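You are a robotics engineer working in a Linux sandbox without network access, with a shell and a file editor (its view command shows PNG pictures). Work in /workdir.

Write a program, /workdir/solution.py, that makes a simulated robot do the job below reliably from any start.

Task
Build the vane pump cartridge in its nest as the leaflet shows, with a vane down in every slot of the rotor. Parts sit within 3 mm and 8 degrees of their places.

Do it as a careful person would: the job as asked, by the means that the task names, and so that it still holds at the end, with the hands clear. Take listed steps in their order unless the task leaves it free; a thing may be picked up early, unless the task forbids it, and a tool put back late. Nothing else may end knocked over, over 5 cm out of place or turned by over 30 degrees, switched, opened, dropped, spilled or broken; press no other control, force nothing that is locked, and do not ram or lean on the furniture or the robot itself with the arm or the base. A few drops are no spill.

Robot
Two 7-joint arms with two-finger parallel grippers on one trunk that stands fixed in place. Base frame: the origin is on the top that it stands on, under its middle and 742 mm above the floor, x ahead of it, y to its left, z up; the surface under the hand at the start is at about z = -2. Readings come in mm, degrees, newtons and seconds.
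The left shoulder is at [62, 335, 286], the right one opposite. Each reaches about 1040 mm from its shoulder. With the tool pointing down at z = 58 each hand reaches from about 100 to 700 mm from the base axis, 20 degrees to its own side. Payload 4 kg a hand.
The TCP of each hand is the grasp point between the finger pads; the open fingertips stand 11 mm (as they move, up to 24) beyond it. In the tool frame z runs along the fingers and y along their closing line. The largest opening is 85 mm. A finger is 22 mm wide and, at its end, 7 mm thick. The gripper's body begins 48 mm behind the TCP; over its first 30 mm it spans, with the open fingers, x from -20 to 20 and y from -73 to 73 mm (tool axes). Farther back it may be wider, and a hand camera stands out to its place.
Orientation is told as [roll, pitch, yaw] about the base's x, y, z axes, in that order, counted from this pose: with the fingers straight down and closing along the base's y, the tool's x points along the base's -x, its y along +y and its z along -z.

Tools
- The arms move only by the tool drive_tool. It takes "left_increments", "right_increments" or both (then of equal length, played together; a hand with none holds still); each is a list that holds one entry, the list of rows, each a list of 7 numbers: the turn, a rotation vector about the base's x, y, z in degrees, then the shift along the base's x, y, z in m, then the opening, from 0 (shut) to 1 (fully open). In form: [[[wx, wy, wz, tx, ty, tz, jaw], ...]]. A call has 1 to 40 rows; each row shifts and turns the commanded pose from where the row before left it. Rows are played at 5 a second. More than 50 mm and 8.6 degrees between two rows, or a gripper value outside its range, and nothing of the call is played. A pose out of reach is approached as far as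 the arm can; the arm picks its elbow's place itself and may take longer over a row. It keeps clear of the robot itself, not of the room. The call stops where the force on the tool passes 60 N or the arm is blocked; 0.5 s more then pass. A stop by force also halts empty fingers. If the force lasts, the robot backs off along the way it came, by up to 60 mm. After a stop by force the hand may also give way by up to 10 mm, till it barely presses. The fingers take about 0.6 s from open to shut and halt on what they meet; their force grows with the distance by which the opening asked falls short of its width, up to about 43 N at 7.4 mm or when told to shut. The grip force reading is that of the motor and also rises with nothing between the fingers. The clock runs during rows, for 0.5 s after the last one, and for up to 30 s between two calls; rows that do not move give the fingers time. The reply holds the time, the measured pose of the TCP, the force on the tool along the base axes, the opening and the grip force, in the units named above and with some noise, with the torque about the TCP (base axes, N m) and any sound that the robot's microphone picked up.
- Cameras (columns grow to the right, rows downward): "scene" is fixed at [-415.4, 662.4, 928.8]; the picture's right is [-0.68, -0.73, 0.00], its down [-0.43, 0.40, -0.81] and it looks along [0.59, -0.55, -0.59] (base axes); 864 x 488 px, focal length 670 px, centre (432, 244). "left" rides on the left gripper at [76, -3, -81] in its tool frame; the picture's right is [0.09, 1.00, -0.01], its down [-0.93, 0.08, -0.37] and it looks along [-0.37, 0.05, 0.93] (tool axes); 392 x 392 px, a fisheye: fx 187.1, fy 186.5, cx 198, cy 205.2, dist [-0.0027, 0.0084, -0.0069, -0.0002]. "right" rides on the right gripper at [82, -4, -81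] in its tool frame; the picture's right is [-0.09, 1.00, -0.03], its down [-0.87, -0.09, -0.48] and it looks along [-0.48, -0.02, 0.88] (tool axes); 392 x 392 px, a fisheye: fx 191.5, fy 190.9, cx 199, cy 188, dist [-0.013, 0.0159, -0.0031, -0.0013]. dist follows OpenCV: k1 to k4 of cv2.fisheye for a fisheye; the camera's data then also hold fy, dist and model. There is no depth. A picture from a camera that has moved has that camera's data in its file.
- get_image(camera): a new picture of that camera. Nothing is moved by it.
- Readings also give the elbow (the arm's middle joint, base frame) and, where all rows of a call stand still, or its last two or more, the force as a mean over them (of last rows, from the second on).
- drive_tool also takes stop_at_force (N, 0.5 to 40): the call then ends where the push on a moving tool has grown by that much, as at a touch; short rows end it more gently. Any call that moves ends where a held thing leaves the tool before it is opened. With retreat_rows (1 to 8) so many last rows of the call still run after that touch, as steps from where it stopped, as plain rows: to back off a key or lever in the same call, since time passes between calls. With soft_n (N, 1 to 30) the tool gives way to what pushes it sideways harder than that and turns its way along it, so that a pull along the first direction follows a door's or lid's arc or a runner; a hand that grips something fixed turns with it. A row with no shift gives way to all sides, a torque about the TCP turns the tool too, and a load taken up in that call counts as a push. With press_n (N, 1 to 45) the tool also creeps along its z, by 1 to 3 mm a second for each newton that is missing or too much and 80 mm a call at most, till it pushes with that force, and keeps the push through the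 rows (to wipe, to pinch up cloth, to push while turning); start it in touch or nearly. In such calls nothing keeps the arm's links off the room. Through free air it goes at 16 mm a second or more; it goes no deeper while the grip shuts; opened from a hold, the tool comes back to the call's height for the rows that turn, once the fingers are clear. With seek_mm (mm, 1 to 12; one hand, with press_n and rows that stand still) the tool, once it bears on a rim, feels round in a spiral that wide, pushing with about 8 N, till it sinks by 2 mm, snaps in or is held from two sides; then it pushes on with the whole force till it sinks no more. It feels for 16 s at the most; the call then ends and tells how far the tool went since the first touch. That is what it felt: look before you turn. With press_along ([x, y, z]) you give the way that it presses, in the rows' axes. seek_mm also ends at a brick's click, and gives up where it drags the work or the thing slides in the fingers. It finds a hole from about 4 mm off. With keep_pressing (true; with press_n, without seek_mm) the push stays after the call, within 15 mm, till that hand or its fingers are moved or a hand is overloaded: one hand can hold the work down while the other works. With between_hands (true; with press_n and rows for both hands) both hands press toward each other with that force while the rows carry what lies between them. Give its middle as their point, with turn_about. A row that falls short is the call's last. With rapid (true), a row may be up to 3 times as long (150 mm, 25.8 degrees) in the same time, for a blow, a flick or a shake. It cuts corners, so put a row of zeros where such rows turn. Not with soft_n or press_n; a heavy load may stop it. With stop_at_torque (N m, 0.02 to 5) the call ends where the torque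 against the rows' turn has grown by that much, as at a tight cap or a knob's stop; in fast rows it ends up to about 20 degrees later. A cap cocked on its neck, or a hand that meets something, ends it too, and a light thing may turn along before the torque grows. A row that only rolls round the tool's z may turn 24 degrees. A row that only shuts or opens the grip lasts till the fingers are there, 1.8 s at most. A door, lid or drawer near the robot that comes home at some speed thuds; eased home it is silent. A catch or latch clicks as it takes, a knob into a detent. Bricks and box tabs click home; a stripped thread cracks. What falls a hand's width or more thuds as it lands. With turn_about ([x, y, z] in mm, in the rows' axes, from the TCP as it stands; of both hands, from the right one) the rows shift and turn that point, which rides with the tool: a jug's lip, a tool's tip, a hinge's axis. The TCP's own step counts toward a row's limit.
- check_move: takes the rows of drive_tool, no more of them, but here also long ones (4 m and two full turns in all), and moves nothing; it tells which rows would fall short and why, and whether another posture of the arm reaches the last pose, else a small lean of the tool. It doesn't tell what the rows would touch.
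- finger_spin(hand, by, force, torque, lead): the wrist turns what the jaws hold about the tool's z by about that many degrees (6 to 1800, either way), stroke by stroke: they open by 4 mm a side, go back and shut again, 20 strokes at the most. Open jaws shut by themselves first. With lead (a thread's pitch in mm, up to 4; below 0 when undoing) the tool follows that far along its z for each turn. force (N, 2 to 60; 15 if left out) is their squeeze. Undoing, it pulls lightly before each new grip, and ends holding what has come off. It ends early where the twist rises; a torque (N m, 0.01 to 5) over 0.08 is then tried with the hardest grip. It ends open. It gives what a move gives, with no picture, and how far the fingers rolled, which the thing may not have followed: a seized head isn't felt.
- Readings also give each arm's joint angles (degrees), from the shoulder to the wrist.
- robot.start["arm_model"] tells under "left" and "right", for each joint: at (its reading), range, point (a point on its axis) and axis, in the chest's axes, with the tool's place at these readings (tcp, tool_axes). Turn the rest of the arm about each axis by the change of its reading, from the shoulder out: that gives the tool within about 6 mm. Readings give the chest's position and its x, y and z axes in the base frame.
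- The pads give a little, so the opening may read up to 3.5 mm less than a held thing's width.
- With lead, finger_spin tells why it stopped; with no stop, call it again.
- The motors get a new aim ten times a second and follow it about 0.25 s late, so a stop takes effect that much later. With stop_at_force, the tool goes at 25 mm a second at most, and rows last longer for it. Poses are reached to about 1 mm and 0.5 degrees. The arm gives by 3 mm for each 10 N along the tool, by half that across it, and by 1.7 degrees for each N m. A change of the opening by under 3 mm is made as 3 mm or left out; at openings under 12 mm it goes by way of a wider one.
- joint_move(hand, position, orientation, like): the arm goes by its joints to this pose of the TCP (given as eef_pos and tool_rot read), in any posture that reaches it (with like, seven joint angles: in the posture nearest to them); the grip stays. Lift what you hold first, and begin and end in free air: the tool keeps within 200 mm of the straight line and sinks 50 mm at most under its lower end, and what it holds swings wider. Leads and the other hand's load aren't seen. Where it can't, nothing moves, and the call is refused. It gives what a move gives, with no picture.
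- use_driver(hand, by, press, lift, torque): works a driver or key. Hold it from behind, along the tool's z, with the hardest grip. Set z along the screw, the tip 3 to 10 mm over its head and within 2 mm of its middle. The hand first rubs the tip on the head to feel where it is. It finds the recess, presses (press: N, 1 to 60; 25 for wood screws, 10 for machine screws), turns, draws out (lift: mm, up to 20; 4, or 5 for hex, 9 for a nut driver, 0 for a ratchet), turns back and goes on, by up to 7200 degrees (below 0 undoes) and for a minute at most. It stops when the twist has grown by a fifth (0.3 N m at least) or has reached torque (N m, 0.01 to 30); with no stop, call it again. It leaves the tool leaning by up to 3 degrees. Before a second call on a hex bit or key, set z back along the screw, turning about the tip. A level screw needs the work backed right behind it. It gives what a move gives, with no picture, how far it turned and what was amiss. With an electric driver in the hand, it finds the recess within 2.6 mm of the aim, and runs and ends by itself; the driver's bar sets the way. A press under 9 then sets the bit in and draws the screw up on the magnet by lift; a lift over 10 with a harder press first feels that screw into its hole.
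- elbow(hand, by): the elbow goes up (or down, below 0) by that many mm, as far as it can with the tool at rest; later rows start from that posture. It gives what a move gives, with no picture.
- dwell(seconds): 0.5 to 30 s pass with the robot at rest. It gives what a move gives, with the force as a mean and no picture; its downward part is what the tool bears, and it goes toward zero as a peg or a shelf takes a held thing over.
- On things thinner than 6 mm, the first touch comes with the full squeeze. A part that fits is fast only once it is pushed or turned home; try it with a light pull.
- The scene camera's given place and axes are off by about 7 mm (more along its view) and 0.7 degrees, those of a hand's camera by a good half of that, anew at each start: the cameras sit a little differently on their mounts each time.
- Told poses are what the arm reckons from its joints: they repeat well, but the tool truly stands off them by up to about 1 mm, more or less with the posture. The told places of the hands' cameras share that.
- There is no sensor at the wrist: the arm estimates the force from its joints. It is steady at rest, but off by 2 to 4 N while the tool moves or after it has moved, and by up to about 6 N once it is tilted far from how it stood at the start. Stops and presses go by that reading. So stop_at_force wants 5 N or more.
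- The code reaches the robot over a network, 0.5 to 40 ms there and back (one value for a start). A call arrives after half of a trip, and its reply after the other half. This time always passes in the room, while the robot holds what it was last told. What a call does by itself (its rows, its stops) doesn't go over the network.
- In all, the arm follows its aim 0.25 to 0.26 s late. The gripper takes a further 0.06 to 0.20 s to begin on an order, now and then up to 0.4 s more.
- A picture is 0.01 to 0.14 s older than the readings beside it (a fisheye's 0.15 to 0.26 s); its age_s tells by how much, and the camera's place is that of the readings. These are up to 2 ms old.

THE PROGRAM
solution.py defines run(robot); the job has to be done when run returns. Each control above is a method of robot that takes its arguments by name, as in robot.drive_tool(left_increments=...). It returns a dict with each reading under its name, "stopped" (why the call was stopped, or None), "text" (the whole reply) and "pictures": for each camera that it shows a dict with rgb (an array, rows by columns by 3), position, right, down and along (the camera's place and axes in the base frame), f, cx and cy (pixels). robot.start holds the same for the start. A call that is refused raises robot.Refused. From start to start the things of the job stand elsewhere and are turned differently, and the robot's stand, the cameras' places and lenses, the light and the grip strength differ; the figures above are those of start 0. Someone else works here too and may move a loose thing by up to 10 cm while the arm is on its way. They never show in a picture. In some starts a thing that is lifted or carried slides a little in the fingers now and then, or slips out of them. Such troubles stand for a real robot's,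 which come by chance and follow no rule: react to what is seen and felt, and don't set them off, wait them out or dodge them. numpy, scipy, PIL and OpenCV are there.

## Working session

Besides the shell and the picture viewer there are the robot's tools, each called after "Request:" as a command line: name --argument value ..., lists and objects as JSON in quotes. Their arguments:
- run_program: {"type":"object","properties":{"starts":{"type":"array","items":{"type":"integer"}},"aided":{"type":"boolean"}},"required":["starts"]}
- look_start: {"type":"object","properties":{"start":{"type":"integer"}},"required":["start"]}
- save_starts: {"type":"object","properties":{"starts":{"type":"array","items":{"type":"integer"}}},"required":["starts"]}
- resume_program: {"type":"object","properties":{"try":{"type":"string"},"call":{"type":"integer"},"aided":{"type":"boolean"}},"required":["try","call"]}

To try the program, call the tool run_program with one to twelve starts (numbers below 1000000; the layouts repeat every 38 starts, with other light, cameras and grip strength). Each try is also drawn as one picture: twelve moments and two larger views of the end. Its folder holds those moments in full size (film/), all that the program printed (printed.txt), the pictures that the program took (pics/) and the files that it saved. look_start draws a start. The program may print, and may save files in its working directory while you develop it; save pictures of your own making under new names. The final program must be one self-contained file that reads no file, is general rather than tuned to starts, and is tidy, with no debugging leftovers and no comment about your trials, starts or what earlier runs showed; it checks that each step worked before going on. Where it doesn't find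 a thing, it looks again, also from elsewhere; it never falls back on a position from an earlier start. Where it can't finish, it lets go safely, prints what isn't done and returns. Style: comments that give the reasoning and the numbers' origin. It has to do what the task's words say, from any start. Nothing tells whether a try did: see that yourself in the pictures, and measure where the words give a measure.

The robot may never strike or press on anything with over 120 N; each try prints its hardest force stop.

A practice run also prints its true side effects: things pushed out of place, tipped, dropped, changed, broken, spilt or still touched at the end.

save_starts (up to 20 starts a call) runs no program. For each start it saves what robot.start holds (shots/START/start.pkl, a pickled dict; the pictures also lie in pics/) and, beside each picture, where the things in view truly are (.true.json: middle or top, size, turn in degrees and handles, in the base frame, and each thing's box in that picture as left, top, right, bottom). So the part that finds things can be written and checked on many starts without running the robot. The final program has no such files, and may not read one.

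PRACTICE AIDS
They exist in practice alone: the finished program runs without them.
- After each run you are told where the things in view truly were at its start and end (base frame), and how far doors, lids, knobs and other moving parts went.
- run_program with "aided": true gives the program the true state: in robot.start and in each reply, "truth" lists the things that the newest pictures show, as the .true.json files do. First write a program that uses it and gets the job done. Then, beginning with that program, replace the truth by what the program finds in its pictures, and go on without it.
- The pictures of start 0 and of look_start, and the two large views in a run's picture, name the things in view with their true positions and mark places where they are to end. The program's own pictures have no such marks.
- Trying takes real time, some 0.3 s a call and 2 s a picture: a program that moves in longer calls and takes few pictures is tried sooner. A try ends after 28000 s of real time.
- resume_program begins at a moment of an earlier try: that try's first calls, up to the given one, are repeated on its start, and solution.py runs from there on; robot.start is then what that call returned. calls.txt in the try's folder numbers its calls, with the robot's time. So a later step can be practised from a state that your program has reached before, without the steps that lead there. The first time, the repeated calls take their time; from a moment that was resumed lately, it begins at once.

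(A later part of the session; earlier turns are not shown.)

```bash
cd /workdir && wc -l src/*.py && cat src/p1_geom.py src/p2_models.py
```

```text
  424 src/p1_geom.py
  163 src/p2_models.py
  144 src/p3_find.py
  170 src/p4_parts.py
  201 src/p5_arm.py
  204 src/p6_bench.py
  181 src/p7_grip.py
  115 src/p8_round.py
  113 src/p9_loose.py
  141 src/pa_vanes.py
   64 src/pb_run.py
 1920 total
import contextlib
import itertools
from collections import namedtuple
from operator import itemgetter

import cv2
import numpy as np
from scipy import ndimage
from scipy.spatial.transform import Rotation

UP = np.array([0.0, 0.0, 1.0])
first_of, last_of = itemgetter(0), itemgetter(-1)


# ---------------------------------------------------------------------------
# Poses (4 x 4 matrices, mm) and small helpers; angles are in degrees
# ---------------------------------------------------------------------------

def pose(place=(0, 0, 0), axes=None):
    matrix = np.eye(4)
    matrix[:3, 3] = place
    if axes is not None:
        matrix[:3, :3] = axes
    return matrix


def turn(vector):
    return cv2.Rodrigues(np.radians(np.asarray(vector, float)))[0]


def turn_vector(axes):
    return Rotation.from_matrix(axes).as_rotvec(degrees=True)


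def flat_pose(place, yaw=0.0):
    return pose(place, turn([0, 0, yaw]))


def inverse(matrix):
    return pose(-matrix[:3, :3].T @ matrix[:3, 3], matrix[:3, :3].T)


def apply(matrix, points):
    return np.asarray(points, float) @ matrix[:3, :3].T + matrix[:3, 3]


def nudged(matrix, step):
    """The pose shifted by step[:3] and turned by step[3:6], in its own axes."""
    return matrix @ pose(step[:3], turn(step[3:6]))


def shifted(matrix, shift):
    return pose(shift) @ matrix


def yaw_of(matrix):
    return np.degrees(np.arctan2(matrix[1, 0] - matrix[0, 1], matrix[0, 0] + matrix[1, 1]))


def tilt_of(matrix):
    return np.degrees(np.arccos(np.clip(matrix[2, 2], -1, 1)))


def wrap(angle, period=360.0):
    return (angle + period / 2) % period - period / 2


def heading(angle):
    angle = np.radians(angle)
    return np.stack([np.cos(angle), np.sin(angle), np.zeros_like(angle)], -1)


def length(vectors):
    return np.sqrt(np.einsum("...i,...i", vectors, vectors))


def unit(vectors):
    return vectors / (length(vectors)[..., None] + 1e-12)


def grid(xs, ys, z=0.0):
    x, y = np.meshgrid(xs, ys)
    return np.stack([x, y, np.full(x.shape, float(z))], -1)


def box_hides(eye, points, low, high):
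    """Which points an axis-parallel box hides from the eye."""
    ray = points - eye
    ray = np.where(np.abs(ray) < 1e-9, 1e-9, ray)
    a, b = (np.asarray(low) - eye) / ray, (np.asarray(high) - eye) / ray
    enter, leave = np.minimum(a, b).max(-1), np.maximum(a, b).min(-1)
    return (enter < leave) & (enter < 1) & (leave > 0)


def post_hides(eye, points, x, y, radius, foot, top):
    """Which points an upright cylinder hides from an eye above it."""
    ray = eye - points
    rise = np.maximum(ray[..., 2], 1e-6)
    first = np.maximum((foot - points[..., 2]) / rise, 0)
    last = (top - points[..., 2]) / rise
    to_axis = np.array([x, y]) - points[..., :2]
    nearest = (to_axis * ray[..., :2]).sum(-1) / ((ray[..., :2] ** 2).sum(-1) + 1e-9)
    nearest = np.clip(nearest, first, last)
    return (last > 1e-4) & (length(to_axis - nearest[..., None] * ray[..., :2]) < radius)


def fingertip(opening):
    """How far the fingertips stand beyond the TCP.

    They swing on a 57 mm parallelogram: 24 mm when shut, 11 mm when open.
    """
    sine = opening / 2 / 57.15 - 0.101
    return 24.0 + 57.15 * (np.sqrt(1 - sine ** 2) - 0.9949)


# ---------------------------------------------------------------------------
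# Pictures
# ---------------------------------------------------------------------------

def camera_pose(picture):
    axes = np.stack([picture[name] for name in ("right", "down", "along")], 1)
    u, _, vt = np.linalg.svd(axes)
    return pose(picture["position"], u @ vt)


class View:
    """A picture with its lens and its place. `arm` carries the camera, if any."""

    def __init__(self, picture, arm=None):
        self.rgb = np.asarray(picture["rgb"], np.float32)
        self.smooth = cv2.GaussianBlur(self.rgb, (0, 0), 0.6)
        self.focal = np.array([picture["f"], picture.get("fy", picture["f"])])
        self.centre = np.array([picture["cx"], picture["cy"]])
        self.dist = picture["dist"] if picture.get("model") == "fisheye" else None
        self.told = camera_pose(picture)
        self.arm = arm
        self.fields = {}
        if arm is not None:
            self.tool = self.told @ inverse(arm.told_mount)
            self.opening = arm.opening

    @property
    def camera(self):
        return self.told if self.arm is None else self.tool @ self.arm.mount

    def pixels(self, local):
        """Pixels of points given in the camera's own axes."""
        if self.dist is None:
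            return self.centre + self.focal * local[..., :2] / np.maximum(local[..., 2:], 1.0)
        off_axis = length(local[..., :2]) + 1e-9
        angle = np.arctan2(off_axis, local[..., 2])
        square = np.minimum(angle * angle, 2.0)
        k = self.dist
        bent = angle * (1 + square * (k[0] + square * (k[1] + square * (k[2] + square * k[3]))))
        return self.centre + self.focal * local[..., :2] * (bent / off_axis)[..., None]

    def project(self, points):
        return self.pixels(apply(inverse(self.camera), points))

    def shows(self, points, mind_gripper=True):
        """Which points lie in the picture and not behind the camera's own gripper."""
        pixels = self.project(points)
        size = np.array(self.rgb.shape[1::-1])
        seen = ((pixels > 3) & (pixels < size - 4)).all(-1)
        if self.dist is not None:  # the fisheye's disc ends about 1.1 rad off its axis
            seen &= length((pixels - self.centre) / self.focal) < 1.04
        if self.arm is not None and mind_gripper:
            eye, local = self.arm.mount[:3, 3], apply(inverse(self.tool), points)
            half, tip = self.opening / 2, fingertip(self.opening)
            seen &= ~box_hides(eye, local, (-22, -75, -150), (22, 75, tip - 36))
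            for side in ((1, 1, 1), (1, -1, 1)):
                seen &= ~box_hides(eye * side, local * side,
                                   (-12, half - 1, -60), (12, half + 9, tip + 1.5))
                seen &= ~box_hides(eye * side, local * side,
                                   (-12, half + 5, -60), (12, half + 17, tip - 6))
        return seen

    def colours(self, points):
        return lookup(self.smooth, self.project(points))

    def edge_match(self, points, along, blur):
        """From -1 to 1: how well the picture shows edges through the points along `along`."""
        if blur not in self.fields:
            self.fields[blur] = cv2.GaussianBlur(edge_field(self.smooth), (0, 0), blur)
        pixels = self.project(points)
        x, y = np.moveaxis(unit(self.project(points + 0.1 * along) - pixels), -1, 0)
        field = lookup(self.fields[blur], pixels, cv2.INTER_LINEAR)
        return field[..., 0] * (y * y - x * x) - field[..., 1] * 2 * x * y


def edge_field(rgb):
    """The gradient's direction as a doubled angle, so that both signs count alike.

    Its length levels off, so that a faint edge counts nearly as much as a stark one.
    """
    dx, dy = (cv2.Scharr(rgb, cv2.CV_32F, *order) / 32 for order in ((1, 0), (0, 1)))
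    field = np.stack([(dx * dx - dy * dy).mean(-1), (2 * dx * dy).mean(-1)], -1)
    strength = np.sqrt(length(field))[..., None]
    return field / (strength * strength + 6 * strength + 6)


def lookup(image, pixels, how=cv2.INTER_CUBIC):
    """The image's values at any array of pixel positions."""
    flat = pixels.reshape(-1, 2).astype(np.float32)
    count = len(flat)
    flat = np.concatenate([flat, np.zeros((1024 - count % 1024, 2), np.float32)])
    values = cv2.remap(image, flat.reshape(-1, 1024, 2), None, how)
    return values.reshape(len(flat), -1)[:count].reshape(pixels.shape[:-1] + image.shape[2:])


# ---------------------------------------------------------------------------
# Edge models and how they are fitted to pictures
# ---------------------------------------------------------------------------

class Edges:
    """Sample points on a thing's edges, in its own frame.

    across: the direction across the edge, in the face that it bounds.
    wall:   from the edge to the other end of the wall below it.
    sign:   +1 where the picture gets lighter along `across`, -1 darker, 0 either.
    posts:  upright cylinders (x, y, radius, foot, top) that may hide samples.
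    boxes:  likewise, boxes (low corner, high corner).
    """

    def __init__(self, points, along, across, wall=0.0, sign=0, posts=(), boxes=()):
        self.points = np.asarray(points, float)
        self.along = np.broadcast_to(along, self.points.shape)
        self.across = np.broadcast_to(across, self.points.shape)
        self.wall = np.broadcast_to(wall, len(self.points))
        self.sign = np.broadcast_to(sign, len(self.points))
        self.posts, self.boxes = list(posts), list(boxes)

    @staticmethod
    def join(pieces, scale=1.0, posts=(), boxes=()):
        def all_of(name):
            return np.concatenate([getattr(piece, name) for piece in pieces])
        return Edges(all_of("points") * scale, all_of("along"), all_of("across"),
                     all_of("wall") * scale, all_of("sign"),
                     [np.multiply(post, scale) for post in posts],
                     [np.multiply(box, scale) for box in boxes])


def arc(x, y, z, radius, count, span=(0, 360), hole=False, **more):
    angles = span[0] + (span[1] - span[0]) * (np.arange(count) + 0.5) / count
    out = heading(angles)
    return Edges((x, y, z) + radius * out, heading(angles + 90), -out if hole else out, **more)


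def line(start, end, across, count, **more):
    start, end = np.asarray(start, float), np.asarray(end, float)
    share = (np.arange(count)[:, None] + 0.5) / count
    return Edges(start + share * (end - start), unit(end - start), np.asarray(across, float), **more)


def visible_samples(view, edges, place, mind_gripper=True):
    """Samples that show as clean edges: (indices, pixels, pixel normals)."""
    eye = apply(inverse(place), view.camera[:3, 3])
    points = apply(place, edges.points)
    seen = view.shows(points, mind_gripper)
    for post in edges.posts:
        seen &= ~post_hides(eye, edges.points, *post)
    for box in edges.boxes:
        seen &= ~box_hides(eye, edges.points, *box)
    pixels = view.project(points)
    along = unit(view.project(apply(place, edges.points + 0.1 * edges.along)) - pixels)
    normals = along[:, ::-1] * (1, -1)
    across = view.project(apply(place, edges.points + 0.1 * edges.across)) - pixels
    normals *= np.where((normals * across).sum(-1) < 0, -1, 1)[:, None]
    # A wall that shows as a sliver blurs into the edge above it and shifts it.
    foot = view.project(apply(place, edges.points - edges.wall[:, None] * UP))
    sliver = ((foot - pixels) * normals).sum(-1)
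    seen &= (sliver < 0.5) | (sliver > 3.0)
    index = np.flatnonzero(seen)
    return index, pixels[index], normals[index]


def edge_profiles(view, pixels, normals, sign, offsets):
    """Colour gradient (grey levels a pixel) at offsets along each normal."""
    step = offsets[1] - offsets[0]
    stations = np.append(offsets - step / 2, offsets[-1] + step / 2)
    spots = pixels[:, None] + stations[:, None] * normals[:, None]
    along = normals[:, None, ::-1] * (1, -1)
    colours = sum(lookup(view.smooth, spots + k * along) for k in (-1, 0, 1)) / 3
    change = np.diff(colours, axis=1) / step
    strength = length(change) / np.sqrt(3)
    return np.where(sign[:, None] * change.sum(-1) < 0, 0, strength)


class Matches:
    """Where a picture shows the edges that a model expects within `reach` pixels."""

    def __init__(self, view, edges, place, reach, mind_gripper=True):
        index, pixels, normals = visible_samples(view, edges, place, mind_gripper)
        offsets = np.arange(-reach - 0.5, reach + 0.51, 0.5)
        strength = edge_profiles(view, pixels, normals, edges.sign[index], offsets)
        inner = strength[:, 1:-1]
        peaks = (inner >= strength[:, :-2]) & (inner > strength[:, 2:])
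        merit = peaks * inner * np.exp(-0.5 * (offsets[1:-1] / reach) ** 2)
        rows, best = np.arange(len(index)), merit.argmax(1)
        before, at, after = (strength[rows, best + k] for k in range(3))
        vertex = 0.5 * (before - after) / np.minimum(before - 2 * at + after, -1e-6)
        offset = offsets[best + 1] + 0.5 * np.clip(vertex, -0.5, 0.5)
        found = peaks[rows, best] & (at > 2.5)  # grain alone gives 1 to 2 levels a pixel
        self.view, self.expected = view, len(index)
        self.index, self.normals = index[found], normals[found]
        self.pixels = (pixels + offset[:, None] * normals)[found]
        self.weight = np.minimum(at[found] / 10, 1)

    def misses(self, in_camera, points):
        """Pixels by which the model, at this pose in the camera's axes, misses the edges."""
        pixels = self.view.pixels(apply(in_camera, points[self.index]))
        return ((pixels - self.pixels) * self.normals).sum(-1)


EDGE_NOISE = 0.3  # pixels


def solve(misses, weight, values, spread, tolerance, rounds=3):
    """Robust Gauss-Newton steps. `spread` is how far each value may stray from zero."""
    values, spread = np.array(values, float), np.asarray(spread, float)
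    free = np.flatnonzero(spread > 0)
    now = misses(values)
    steps = np.minimum(spread, 1.0) * 1e-3
    slopes = np.stack([(misses(values + steps[k] * (np.arange(len(values)) == k)) - now) / steps[k]
                       for k in free], 1)
    for _ in range(rounds):
        trust = weight / (1 + (now / tolerance) ** 2) ** 2 / EDGE_NOISE ** 2
        normal = slopes.T @ (slopes * trust[:, None]) + np.diag(spread[free] ** -2)
        pull = slopes.T @ (trust * now) + values[free] / spread[free] ** 2
        values[free] -= np.linalg.solve(normal, pull)
        now = misses(values)
    return values, now


def fit_pose(views, edges, start, spread, reaches=(5, 3, 2, 1.5), in_hand=False):
    """Fit a model to pictures: (pose, share of its visible edges that were found).

    With in_hand the pose is in the tool's frame, else in the base frame.
    """
    step, share = np.zeros(6), 0.0
    frames = [view.tool if in_hand else np.eye(4) for view in views]
    lenses = [inverse(view.camera) @ frame for view, frame in zip(views, frames)]
    for reach in reaches:
        place = nudged(start, step)
        found = [Matches(view, edges, frame @ place, reach) for view, frame in zip(views, frames)]
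        weight = np.concatenate([m.weight for m in found])
        if len(weight) < 8:
            return place, 0.0

        def misses(trial):
            moved = nudged(start, trial)
            return np.concatenate([m.misses(lens @ moved, edges.points)
                                   for m, lens in zip(found, lenses)])

        step, left = solve(misses, weight, step, spread, 0.6 * reach)
        share = (np.abs(left) < 0.7).sum() / sum(m.expected for m in found)
    return nudged(start, step), share


def match_scores(view, edges, start, steps, blur, mind_gripper=True):
    """The mean edge match of a model at the start pose nudged by each of the steps."""
    index = visible_samples(view, edges, start, mind_gripper)[0]
    if len(index) < 4:
        return np.zeros(len(steps))
    turns = Rotation.from_rotvec(steps[:, 3:], degrees=True).as_matrix().transpose(0, 2, 1)
    points = apply(start, edges.points[index] @ turns + steps[:, None, :3])
    along = edges.along[index] @ turns @ start[:3, :3].T
    return view.edge_match(points, along, blur).mean(-1)


def search_pose(views, edges, start, spread, blurs):
    """Narrow down on the best matching pose by sampling: (pose, mean score).

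    Unlike fit_pose it is not caught by the wrong one of two close, parallel edges.
    """
    random = np.random.default_rng(0)
    middle, scatter = edges.points.mean(0), np.diag(np.square(spread, dtype=float))
    for blur in blurs:
        draws = random.multivariate_normal(np.zeros(6), scatter, 400)
        steps = draws.copy()  # turn about the middle of the edges, not about the origin
        steps[:, :3] += middle - Rotation.from_rotvec(draws[:, 3:], degrees=True).apply(middle)
        scores = np.mean([match_scores(view, edges, start, steps, blur) for view in views], 0)
        best = np.argsort(-scores)[:24]
        start = nudged(start, steps[best[:6]].mean(0))
        scatter = np.cov(draws[best].T) + 0.05 * scatter
    return start, scores[best[:6]].mean()


def scan(views, edges, frame, xs, ys, yaws, blur, steepest=50.0):
    """Match an upright model at each place of a grid in `frame` and at each yaw.

    Edges at the model's own heights add up over the views; others smear out. A view
    counts where it looks down at most `steepest` degrees off the vertical.
    Returns the best score and the best yaw for each place.
    """
    upright = edges.along[:, 2] ** 2 > 0.5
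    layers = sorted(set(zip(edges.points[:, 2].round(3), upright)))
    diagonals = heading(np.array([0.0, 45.0])) @ frame[:3, :3].T
    maps = []
    for z, stands in layers:
        points = apply(frame, grid(xs, ys, z))
        ways = UP[None] if stands else diagonals
        total, count = np.zeros((len(ways), len(ys), len(xs))), np.full((len(ys), len(xs)), 0.5)
        for view in views:
            ray = view.camera[:3, 3] - points
            near = length(ray[..., :2]) < ray[..., 2] * np.tan(np.radians(steepest))
            near[near] = view.shows(points[near])
            total[:, near] += view.edge_match(points[near], ways[:, None], blur)
            count += near
        maps.append((total / count).astype(np.float32))
    pitch = xs[1] - xs[0]
    half = int(length(edges.points[:, :2]).max() / pitch) + 2
    cells = np.arange(-half, half + 1)
    scores = np.zeros((len(yaws), len(ys), len(xs)))
    for score, yaw in zip(scores, yaws):
        points, along = edges.points @ turn(yaw * UP).T, edges.along @ turn(yaw * UP).T
        columns, rows = (np.maximum(1 - np.abs(points[:, [k]] / pitch - cells), 0) for k in (0, 1))
        doubled = [along[:, 0] ** 2 - along[:, 1] ** 2, 2 * along[:, 0] * along[:, 1]]
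        for (z, stands), layer in zip(layers, maps):
            own = (points[:, 2].round(3) == z) & (upright == stands)
            for image, weight in zip(layer, [1.0] if stands else doubled):
                score += cv2.filter2D(image, -1, (rows.T * (own * weight)) @ columns,
                                      borderType=cv2.BORDER_CONSTANT)
    return scores.max(0) / len(edges.points), np.asarray(yaws)[scores.argmax(0)]


# ---------------------------------------------------------------------------
# The kit. Sizes are measured from pictures, for a kit of scale 1 (board 600 mm
# long); the scale is found anew each time. The nest's frame has its origin on
# the board under the shaft, x through the dowels toward the vane racks and y
# toward the leaflet. A round part's origin is the middle of its underside.
# ---------------------------------------------------------------------------

BOARD_THICK = 12
NEST_HALF, NEST_TOP = (50, 43), 10
BOLTS = [(x, y) for x in (-42, 42) for y in (-35, 35)]
RADIUS = 29                       # base plate, cam ring and top plate
PLATE_TOP, ROTOR_TOP = 16, 40     # rotor and ring stand on the base plate
PART_HEIGHT, PUMP_TOP = 24, 64
DOWEL_AT, DOWEL_RADIUS, DOWEL_TOP = 24.8, 1.9, 50
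SHAFT_RADIUS, SHAFT_TOP = 4.2, 56
ROTOR_RADIUS, HUB_RADIUS, FLANGE_TOP = 19.8, 13.5, 12
SLOT_ANGLES = 22.5 + 45 * np.arange(8)
SLOT_ROOT, SLOT_HALF = 9.0, 1.67
VANE = np.array([10.15, 2.6, 23.6])   # its frame has the origin in its middle
RACKS = [(177.5, 0), (177.5, -80)]
RACK_HALF, RACK_TOP = (85.6, 13.1), 7.3
RACK_SLOTS = [(x, y) for _, y in RACKS for x in (110, 155, 200, 245)]

# A fallen vane's size, with x along its length and z up, and what it may come to rest
# on: (middle, half size, height) of the cartridge, the nest, the racks, the board and the table.
FLAT, ON_EDGE = VANE[[2, 0, 1]], VANE[[2, 1, 0]]
NEST, BOARD = ((0, 0), NEST_HALF, NEST_TOP), ((0, -45), (300, 140), 0)
TABLE = ((0, -45), (370, 210), -BOARD_THICK)
LEDGES = [((0, 0), (RADIUS, RADIUS), ROTOR_TOP), NEST, *((rack, RACK_HALF, RACK_TOP) for rack in RACKS),
          BOARD, TABLE]

# Shaft and dowels, with a margin for blur, as they hide what lies behind them.
PINS = [(0, 0, 7.5, PLATE_TOP, SHAFT_TOP + 1)] + [
    (x, 0, 3.5, PLATE_TOP, DOWEL_TOP + 1) for x in (-DOWEL_AT, DOWEL_AT)]
BOLT_HEADS = [(x, y, 4.6, 11, 15) for x, y in BOLTS]


def bore_radius(angle):
    """The cam ring's bore is oval, and narrowest toward the dowels."""
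    return 21.52 - 1.17 * np.cos(np.radians(2 * angle))


def bolt_pieces():
    return [arc(x, y, 10.8, 5.25, 12, sign=-1) for x, y in BOLTS]


def port_pieces():
    """The four dark kidney ports of the base plate."""
    pieces = []
    for middle in (45, 135, 225, 315):
        for side in (1, -1):
            pieces.append(arc(0, 0, PLATE_TOP, 16.95 + side * 1.73, 6,
                              (middle - 16, middle + 16), sign=side))
            x, y, _ = 16.95 * heading(middle + side * 16.2)
            end = middle + side * 106.2
            pieces.append(arc(x, y, PLATE_TOP, 1.73, 3, (end - 50, end + 50), sign=1))
    return pieces


def rotor_pieces(z):
    pieces = []
    for angle in SLOT_ANGLES:
        out, aside = heading(angle), heading(angle + 90)
        for side in (1, -1):
            flank = side * SLOT_HALF * aside + z * UP
            pieces.append(line(flank + 10.5 * out, flank + 18 * out, -side * aside, 5))
        root = SLOT_ROOT * out + z * UP
        pieces.append(line(root - 0.6 * aside, root + 0.6 * aside, out, 2))
    return pieces


def nest_edges(scale):
    return Edges.join(bolt_pieces() + port_pieces(), scale, PINS + BOLT_HEADS)


def bolt_edges(scale):
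    """What shows of the nest, however far the cartridge is built."""
    return Edges.join(bolt_pieces(), scale, [(0, 0, RADIUS + 1, NEST_TOP, SHAFT_TOP)] + BOLT_HEADS)


def rotor_edges(scale):
    pieces = rotor_pieces(PART_HEIGHT)
    for angle in np.arange(0.0, 360, 45):
        pieces.append(arc(0, 0, PART_HEIGHT, 19.3, 5, (angle - 15, angle + 15), wall=PART_HEIGHT))
    for angle in np.arange(0.0, 360, 90):
        middle, aside = 4.78 * heading(angle) + PART_HEIGHT * UP, 3.5 * heading(angle + 90)
        pieces.append(line(middle - aside, middle + aside, -heading(angle), 6, sign=-1))
    return Edges.join(pieces, scale)


def ring_edges(scale):
    angles = np.arange(0, 360, 7.5)
    bore = Edges(heading(angles) * bore_radius(angles)[:, None] + PART_HEIGHT * UP,
                 heading(angles + 90), -heading(angles), wall=PART_HEIGHT)
    holes = [arc(x, 0, PART_HEIGHT, 2.0, 12, hole=True, sign=-1) for x in (-DOWEL_AT, DOWEL_AT)]
    return Edges.join([arc(0, 0, PART_HEIGHT, 28.74, 60, wall=PART_HEIGHT), bore] + holes, scale)


def cover_edges(scale):
    holes = [arc(x, 0, FLANGE_TOP, 2.2, 12, hole=True, sign=-1) for x in (-DOWEL_AT, DOWEL_AT)]
    rim = arc(0, 0, FLANGE_TOP, 28.65, 60, wall=FLANGE_TOP)
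    bore = arc(0, 0, PART_HEIGHT, 4.65, 20, hole=True, sign=-1)
    hub = (0, 0, HUB_RADIUS + 1, FLANGE_TOP, PART_HEIGHT - 0.1)
    return Edges.join([rim, bore] + holes, scale, [hub])


def block_edges(size, scale, hidden_foot=0.0):
    """The top and the upright edges of a block; its origin is in its middle."""
    half = np.asarray(size) / 2
    corners = [half * (x, y, 1) for x, y in ((1, 1), (-1, 1), (-1, -1), (1, -1))]
    pieces = []
    for corner, after in zip(corners, corners[1:] + corners[:1]):
        inset = 0.6 * unit(after - corner)
        count = int(np.clip(length(after - corner) / 1.6, 3, 10))
        pieces.append(line(corner + inset, after - inset, unit((corner + after) * (1, 1, 0)), count))
        if size[2] - hidden_foot > 5:
            foot = corner - (size[2] - hidden_foot) * UP
            pieces.append(line(foot, corner - UP, unit(corner * (1, 1, 0)), 6))
    return Edges.join(pieces, scale, boxes=[(0.05 - half, half - 0.05)])


def finger_edges(opening):
    """The outline of the finger pads and of their grey backing, in the tool's frame."""
    if opening < 0.5:
        opening = -1.9  # shut on nothing, the pads press into each other
    lines = [((11.12, 2.5, -3.4), (11.12, 5.5, -3.4), (0, 0, 1), 4, 0),
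             ((11.12, 6.7, -34), (11.12, 6.7, -15), (0, 1, 0), 10, -1),
             ((7.08, 13.41, -31), (7.08, 13.41, -15), (0, 1, 0), 10, 1)]
    if opening > 30:  # the pads' inner faces show
        lines += [((-10.84, 0.14, -33), (-10.84, 0.14, -6), (-1, 0, 0), 10, 1),
                  ((-7, 0.14, 0), (7, 0.14, 0), (0, 0, 1), 8, 1),
                  ((11.12, 1.5, -34), (11.12, 1.5, -6), (0, 1, 0), 12, 1)]
    if opening < 60:
        lines.append(((7.08, 8.5, -6.58), (7.08, 10.5, -6.58), (0, 0, 1), 2, 1))
    tip = np.array([0, opening / 2, fingertip(opening)])
    return Edges.join([line((tip + start) * side, (tip + end) * side, np.multiply(across, side),
                            count, sign=sign)
                       for start, end, across, count, sign in lines
                       for side in ((1, 1, 1), (1, -1, 1))])


def vane_edges(size, scale):
    """A rack may hide its foot."""
    return block_edges(size, scale, hidden_foot=RACK_TOP + 1)


def over(ledge, points, margin=0.0):
    """Which points of the nest's frame lie over the ledge."""
    return (np.abs(points[..., :2] - ledge[0]) < np.add(ledge[1], margin)).all(-1)


# symmetry: the turn after which it looks the same; radius, face: of its widest face from above;
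# width, depth: where it is gripped; meets, seat: its underside's height at the pins and at home.
Part = namedtuple("Part", "name edges symmetry radius face bronze width depth meets seat")
ROTOR = Part("rotor", rotor_edges, 90, ROTOR_RADIUS, PART_HEIGHT, False,
             2 * ROTOR_RADIUS, 15, SHAFT_TOP, PLATE_TOP)
RING = Part("cam ring", ring_edges, 180, RADIUS, PART_HEIGHT, False,
            2 * RADIUS, 15, DOWEL_TOP, PLATE_TOP)
COVER = Part("top port plate", cover_edges, 180, RADIUS, FLANGE_TOP, True,
             2 * HUB_RADIUS, 9, SHAFT_TOP, ROTOR_TOP)
PARTS = [ROTOR, RING, COVER]
```

```bash
cd /workdir && cat src/p3_find.py
```

```text
# ---------------------------------------------------------------------------
# Finding things
# ---------------------------------------------------------------------------

def warmth(colours):
    """Red against blue, whatever the light: about -0.4 on the board, 0.8 on bronze."""
    colours = np.maximum(colours, 0) + 8
    return np.log(colours[..., 0] / colours[..., 2])


def lightness(colours):
    return np.log(np.maximum(colours, 0).mean(-1) + 8)


def peaks(score, apart, count, least):
    """(row, column) of the highest local maxima."""
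    tops = np.argwhere((score == ndimage.maximum_filter(score, apart)) & (score > least))
    return sorted(map(tuple, tops), key=lambda top: -score[top])[:count]


def spot_nest(view):
    """The nest by its colours: (score up to 1, pose, scale).

    It is a bronze disc on a grey block with four light bolts, on a blue board,
    with two white racks on one side. The board's top is within 10 mm of z = 8.
    """
    floor = grid(np.arange(60, 950, 3.0), np.arange(-900, 900, 3.0), 22)
    warm = np.where(view.shows(floor), np.clip(warmth(view.colours(floor)), -0.3, 0.6), 0)
    discs = ndimage.gaussian_filter(warm, 5) - ndimage.gaussian_filter(warm, 14)
    around = heading(np.arange(0, 360, 30.0))
    corners = np.array([(x, y, 0) for x in (-1, 1) for y in (-1, 1)])
    along_racks = np.arange(98, 260, 22.5)
    patches = dict(
        plate=22 * around + PLATE_TOP * UP,
        block=np.concatenate([corners * (x, y, 0) for x, y in ((43, 10), (43, 23), (29, 36), (10, 37))])
        + NEST_TOP * UP,
        bolts=corners * (42, 35, 0) + 13 * UP,
        beside=np.concatenate([corners * (x, y, 0) for x, y in ((66, 10), (66, 40), (45, 58), (15, 58))]),
        racks=grid(along_racks, [-88, -72, -8, 8], RACK_TOP).reshape(-1, 3),
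        lanes=grid(along_racks, [-115, -40, 38]).reshape(-1, 3),
        board=grid(np.arange(-240, 241, 60), [-130, -70, 70]).reshape(-1, 3))

    def scores(trials):
        """Trials are rows of x, y, yaw and scale."""
        turns = Rotation.from_rotvec(trials[:, 2:3] * UP, degrees=True).as_matrix()
        origins = np.c_[trials[:, :2], np.full(len(trials), 8.0)]
        seen = {name: view.colours(points @ turns.transpose(0, 2, 1) * trials[:, 3, None, None]
                                   + origins[:, None])
                for name, points in patches.items()}

        def excess(measure, first, second, plenty):
            base = np.median(measure(seen[second]), axis=1, keepdims=True)
            return np.tanh((measure(seen[first]) - base) / plenty).mean(1)

        return np.mean([excess(warmth, "plate", "block", 0.3), excess(warmth, "block", "beside", 0.15),
                        excess(lightness, "bolts", "block", 0.4), excess(lightness, "racks", "lanes", 0.3),
                        -excess(warmth, "board", "block", 0.15)], 0)

    best = (0.0, None, 1.0)
    for row, column in peaks(discs, 15, 5, 0.1):
        trial = np.array([*floor[row, column, :2], 0, 1])
        for steps in (((-4, 0, 4), (-4, 0, 4), np.arange(0, 360, 5), (-0.08, 0, 0.08)),
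                      ((-2, 0, 2), (-2, 0, 2), np.arange(-4, 5, 2), np.arange(-0.06, 0.07, 0.03)),
                      ((-1, 0, 1), (-1, 0, 1), (-1, 0, 1), (-0.015, 0, 0.015))):
            trials = trial + np.array(list(itertools.product(*steps)))
            score = scores(trials)
            trial = trials[score.argmax()]
        if score.max() > best[0]:
            best = (score.max(), flat_pose((*trial[:2], 8), trial[2]), trial[3])
    return best


def locate_bolts(view, nest, scale):
    """The nest's pose by its bolts, within a hand's width of where it was: (pose, share of edges found)."""
    edges, spread, span = bolt_edges(scale), [3, 3, 0, 0, 0, 3], np.arange(-170, 171, 1.2)
    place, share = fit_pose([view], edges, nest, spread, (3, 2, 1.5))
    if share < 0.7:
        score, yaw = scan([view], edges, nest, span, span, np.arange(-24, 25, 1.5), 1.0)
        row, column = np.unravel_index(score.argmax(), score.shape)
        start = nest @ flat_pose((span[column], span[row], 0), yaw[row, column])
        return max((place, share), fit_pose([view], edges, start, spread, (2, 1.5)), key=last_of)
    return place, share


def seat_camera(arm, views):
    """Roughly correct where the hand camera sits, from where it sees its own fingers."""
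    arm.mount = arm.told_mount
    aside, ahead = np.arange(-10, 10.1, 1.25), np.arange(-20, 20.1, 2)
    shifts = np.array(list(itertools.product(aside, aside, ahead))) @ arm.told_mount[:3, :3].T
    steps = np.c_[-shifts, np.zeros_like(shifts)]
    scores = sum(match_scores(view, finger_edges(view.opening), view.tool, steps, 1.0, False)
                 for view in views)
    arm.mount = shifted(arm.told_mount, shifts[scores.argmax()])


def calibrate(arm, views, nest, scale):
    """Fit the camera's seat, the nest's pose and the kit's scale to several views of the nest.

    The fingers tell where the camera sits, the steps between the views how it is
    turned and how far away, and so how large, the nest is. `nest` and `scale` need
    to be right only as the first view sees them.
    Returns (nest, scale, share of the nest's edges found).
    """
    eye, still = views[0].camera[:3, 3], np.zeros((1, 6))

    def at_depth(factor):
        return pose(eye + factor * (nest[:3, 3] - eye), nest[:3, :3]), scale * factor

    def agreement(factor):
        place, size = at_depth(factor)
        return sum(match_scores(view, nest_edges(size), place, still, 1.0)[0] for view in views)

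    nest, scale = at_depth(max(np.arange(0.85, 1.15, 0.01), key=agreement))
    fingers = [finger_edges(view.opening) for view in views]
    unit_points = nest_edges(1.0).points

    def state(values):
        return nudged(arm.told_mount, values[:6]), nudged(nest, values[6:12]), scale + values[12] / 100

    values = np.zeros(13)
    values[:3] = apply(inverse(arm.told_mount), arm.mount[:3, 3])
    spread = [4, 4, 8, 0.4, 0.4, 0.4, 5, 5, 5, 0.1, 0.1, 3, 5]
    for reach in (4, 3, 2, 2, 1.5, 1.5):
        arm.mount, place, size = state(values)
        on_nest = [Matches(view, nest_edges(size), place, reach) for view in views]
        on_fingers = [Matches(view, edges, view.tool, min(reach, 2.5), False)
                      for view, edges in zip(views, fingers)]

        def misses(trial):
            mount, place, size = state(trial)
            return np.concatenate(
                [m.misses(inverse(m.view.tool @ mount) @ place, unit_points * size) for m in on_nest]
                + [m.misses(inverse(mount), edges.points) for m, edges in zip(on_fingers, fingers)])

        weight = np.concatenate([m.weight for m in on_nest + on_fingers])
        values, left = solve(misses, weight, values, spread, 0.6 * reach)
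    arm.mount, place, size = state(values)
    hits = np.abs(left) < 0.7
    split = sum(len(m.weight) for m in on_nest)
    share = min(hits[:split].sum() / max(1, sum(m.expected for m in on_nest)),
                hits[split:].sum() / max(1, sum(m.expected for m in on_fingers)))
    return flat_pose(place[:3, 3], yaw_of(place)), size, share
```

```bash
cd /workdir && cat src/p4_parts.py
```

```text
def ledge_grid(ledge, low, high, scale, pitch):
    """Grid lines over a piece of the ledge, with room for a thing that juts over its rim."""
    middle, half = np.array(ledge[:2]) * scale
    return [np.arange(max(low[k], middle[k] - half[k] - 15), min(high[k], middle[k] + half[k] + 15), pitch)
            for k in (0, 1)]


def is_bronze(view, place, part, scale):
    """Whether the face is much warmer in colour than what lies round it."""
    around = heading(np.arange(0, 360, 20.0)) * part.radius
    face, beside = (warmth(view.colours(apply(place, (size * around + part.face * UP) * scale)))
                    for size in (0.87, 1.5))
    return np.median(face) > 0.35 + 0.3 * np.median(beside)


def spot_part(view, part, nest, scale):
    """Where one view suggests that a round part stands: (score, pose), the best first."""
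    eye = apply(inverse(nest), view.camera[:3, 3])
    xs, ys = ledge_grid(TABLE, eye - 1.2 * eye[2], eye + 1.2 * eye[2], scale, 1.5)
    yaws = np.arange(0, 45, 7.5) if part is ROTOR else np.arange(0, 180, 30.0)
    score, yaw = scan([view], part.edges(scale), nest, xs, ys, yaws, 0.7)
    found = []
    for row, column in peaks(score, 21, 5, 0.13):  # bare board and table stay under 0.1
        place = nest @ flat_pose((xs[column], ys[row], 0), yaw[row, column])
        if np.hypot(xs[column], ys[row]) > RADIUS and is_bronze(view, place, part, scale) == part.bronze:
            found.append((score[row, column], place))
    return found


def measure_part(views, part, guess, heights, scale):
    """A round part's pose from close views, the first from above: (pose, share of edges found).

    It lies at about one of the heights, maybe tilted.
    """
    edges, span = part.edges(scale), np.arange(-60.0, 61)
    near = length(grid(span, span)) < 28
    starts = []
    for z in heights:
        frame = flat_pose((*guess[:2], z))
        score, yaw = scan(views[:1], edges, frame, span, span, np.arange(12) * part.symmetry / 12, 1.0)
        row, column = np.unravel_index((score * near).argmax(), score.shape)
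        starts.append((score[row, column], frame @ flat_pose((span[column], span[row], 0), yaw[row, column])))
    place = max(starts, key=first_of)[1]
    place, _ = search_pose(views, edges, place, [1.5, 1.5, 6, 12, 12, 0], (3, 2.5, 2, 1.5, 1.2, 1, 0.7))
    place, _ = fit_pose(views, edges, place, [2, 2, 2, 3, 3, 0], (3, 2))
    steps = np.outer(np.arange(0, part.symmetry, 2.0), np.eye(6)[5])
    scores = sum(match_scores(view, edges, place, steps, 0.7) for view in views)
    fits = [fit_pose(views, edges, nudged(place, steps[k]), [3, 3, 3, 4, 4, 4], (3, 2, 1.5))
            for k, in peaks(scores, 7, 4, -np.inf)]
    return max(fits, key=last_of)


# merit: over 1 for a true vane that is seen from close by; size: VANE, FLAT or ON_EDGE.
Vane = namedtuple("Vane", "merit size place")


def glint(views, place, scale):
    """How much lighter a vane's top is than its face, which mirrors the ground.

    It is 0.1 or more on a vane, and about zero where edges line up by chance.
    """
    top = np.linspace((-3.5, 0, VANE[2] / 2), (3.5, 0, VANE[2] / 2), 7)
    steps = []
    for view in views:
        side = unit(apply(inverse(place), view.camera[:3, 3]))[1]
        if abs(side) > 0.2:
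            face = top + (np.sign(side) * VANE[1] / 2, 0, -4)
            light, dark = lightness(view.colours(apply(place, np.array([top, face]) * scale)))
            steps.append(np.percentile(light - dark, 30))
    return np.mean(steps) if steps else 0.0


def distinctness(views, size, place, scale):
    """From 0 to 1: how far a vane's top is of one colour and stands out on all four sides."""
    half = size / 2
    normals = heading(np.arange(0.0, 360, 90))[:, None]
    spans = np.linspace(-1, 1, 7)[:, None] * normals[..., [1, 0, 2]]
    inside = (normals + spans) * np.maximum(half - 1.6, 0) + half[2] * UP
    points = np.array([inside * (0.5, 0.3, 1), inside]
                      + [inside + normals * (np.minimum(half, 1.6) + out) for out in (0.3, 1.5)])
    marks = []
    for view in views:
        colours = np.log(np.maximum(view.colours(apply(place, points * scale)), 0) + 8)
        steps = colours[1] - colours[2:]
        # A narrow top is lighter than the faces below it; flat on a white rack it may be the darker.
        steps = (length(steps) if size is FLAT else steps.sum(-1) / np.sqrt(3)).max(0)
        mottle = colours[:2].mean(-1).std()
        weakest = np.percentile(steps, 35, axis=1).min()
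        marks.append(np.tanh(weakest / (mottle + 0.06)) / (1 + (mottle / 0.18) ** 4))
    return max(np.mean(marks), 0)


def views_onto(views, place):
    """The views that look down onto the place at 50 degrees off the vertical or less."""
    return [view for view in views if unit(view.camera[:3, 3] - place[:3, 3])[2] > 0.6 and view.shows(place[:3, 3])]


def search_area(views, nest, scale, ledge, allowed):
    """(frame, xs, ys, mask) for the part of the ledge under the views where a vane may be."""
    eyes = apply(inverse(nest), [view.camera[:3, 3] for view in views])
    xs, ys = ledge_grid(ledge, eyes.min(0) - 100, eyes.max(0) + 100, scale, 1.0)
    frame, spots = shifted(nest, ledge[2] * scale * UP), grid(xs, ys) / scale
    mask = allowed(apply(frame, spots * scale)) & over(ledge, spots)
    if ledge[2] < ROTOR_TOP:  # nothing lies under the cartridge, the nest or the board
        mask &= length(spots) > RADIUS
    if ledge[2] < NEST_TOP:
        mask &= ~over(BOARD if ledge[2] < 0 else NEST, spots)
    columns, rows = (ndimage.binary_fill_holes(ndimage.maximum_filter1d(mask.any(k), 45)) for k in (0, 1))
    return frame, xs[columns], ys[rows], mask[rows][:, columns]


def standing_vanes(views, nest, scale, allowed, count):
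    """Vanes as they come: upright on the board, most of them in a rack."""
    frame, xs, ys, mask = search_area(views, nest, scale, BOARD, allowed)
    mask &= ~over(NEST, grid(xs, ys) / scale, 10)
    if not mask.any():
        return
    frame, edges = shifted(frame, VANE[2] / 2 * scale * UP), vane_edges(VANE, scale)
    score, yaw = scan(views, edges, frame, xs, ys, np.arange(0, 180, 15.0), 0.7)
    # The long edges of the racks and of the board leave streaks; a vane leaves a dot.
    score -= np.maximum(ndimage.grey_opening(score, (1, 19)), ndimage.grey_opening(score, (25, 1)))
    for row, column in peaks(score * mask, 17, count, 0.06):
        place = frame @ flat_pose((xs[column], ys[row], 0), yaw[row, column])
        if near := views_onto(views, place):
            place, _ = search_pose(near, edges, place, [1.2, 1.2, 0.6, 7, 1, 8], (1.5, 1, 0.7, 0.5, 0.5, 0.5))
            merit = score[row, column] + 0.4 * np.clip(glint(near, place, scale), -0.1, 0.15)
            yield Vane(merit / 0.12, VANE, place)


def stray_vanes(views, nest, scale, allowed, count):
    """Vanes that have come to rest anywhere, on any of their faces."""
    rough = []
    for ledge in LEDGES:
        frame, xs, ys, mask = search_area(views, nest, scale, ledge, allowed)
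        for size in (FLAT, ON_EDGE, VANE) if mask.any() else ():
            raised = shifted(frame, size[2] / 2 * scale * UP)
            score, yaw = scan(views, vane_edges(size, scale), raised, xs, ys, np.arange(0, 180, 7.5), 0.7)
            for row, column in peaks(score * mask, 7, 300, 0.15):
                place = raised @ flat_pose((xs[column], ys[row], 0), yaw[row, column])
                if near := views_onto(views, place):
                    rough.append((score[row, column] * distinctness(near, size, place, scale), size, place, near))
    for _, size, place, near in sorted(rough, key=first_of, reverse=True)[:count + 4]:
        place, score = search_pose(near, vane_edges(size, scale), place, [1, 1, 1.5, 4, 8, 4], (1.5, 1, 0.7, 0.5))
        yield Vane(score * distinctness(near, size, place, scale) / 0.3, size, place)


def find_vanes(finders, *details):
    """What the finders make of (views, nest, scale, allowed, count), the clearest vane first.

    allowed(points) tells where one may be.
    """
    found = sorted((vane for finder in finders for vane in finder(*details)), key=first_of, reverse=True)
    # A vane also passes, less clearly, for one at another height or on another face.
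    return [vane for k, vane in enumerate(found)
            if all(length((vane.place - better.place)[:2, 3]) > 9 for better in found[:k])]


def measure_rotor(view, nest, scale):
    """The nest's frame, moved with the rotor, which has some play on its shaft."""
    edges = Edges.join(rotor_pieces(ROTOR_TOP), scale, PINS)
    return fit_pose([view], edges, nest, [1, 1, 0, 0, 0, 3], (3, 2, 1.5))[0]


def slot_contrast(view, rotor, angle, scale):
    """How much lighter a slot is than the rotor beside it: dark when empty, light with a vane down."""
    band = grid(np.arange(14, 18.1), (-4.2, -3.4, -0.5, 0, 0.5, 3.4, 4.2), ROTOR_TOP) * scale
    across = np.median(lightness(view.colours(apply(rotor @ flat_pose(0, angle), band))), axis=1)
    return np.median([0, across[2:5].mean() - across[:2].mean(), across[2:5].mean() - across[5:].mean()])
```

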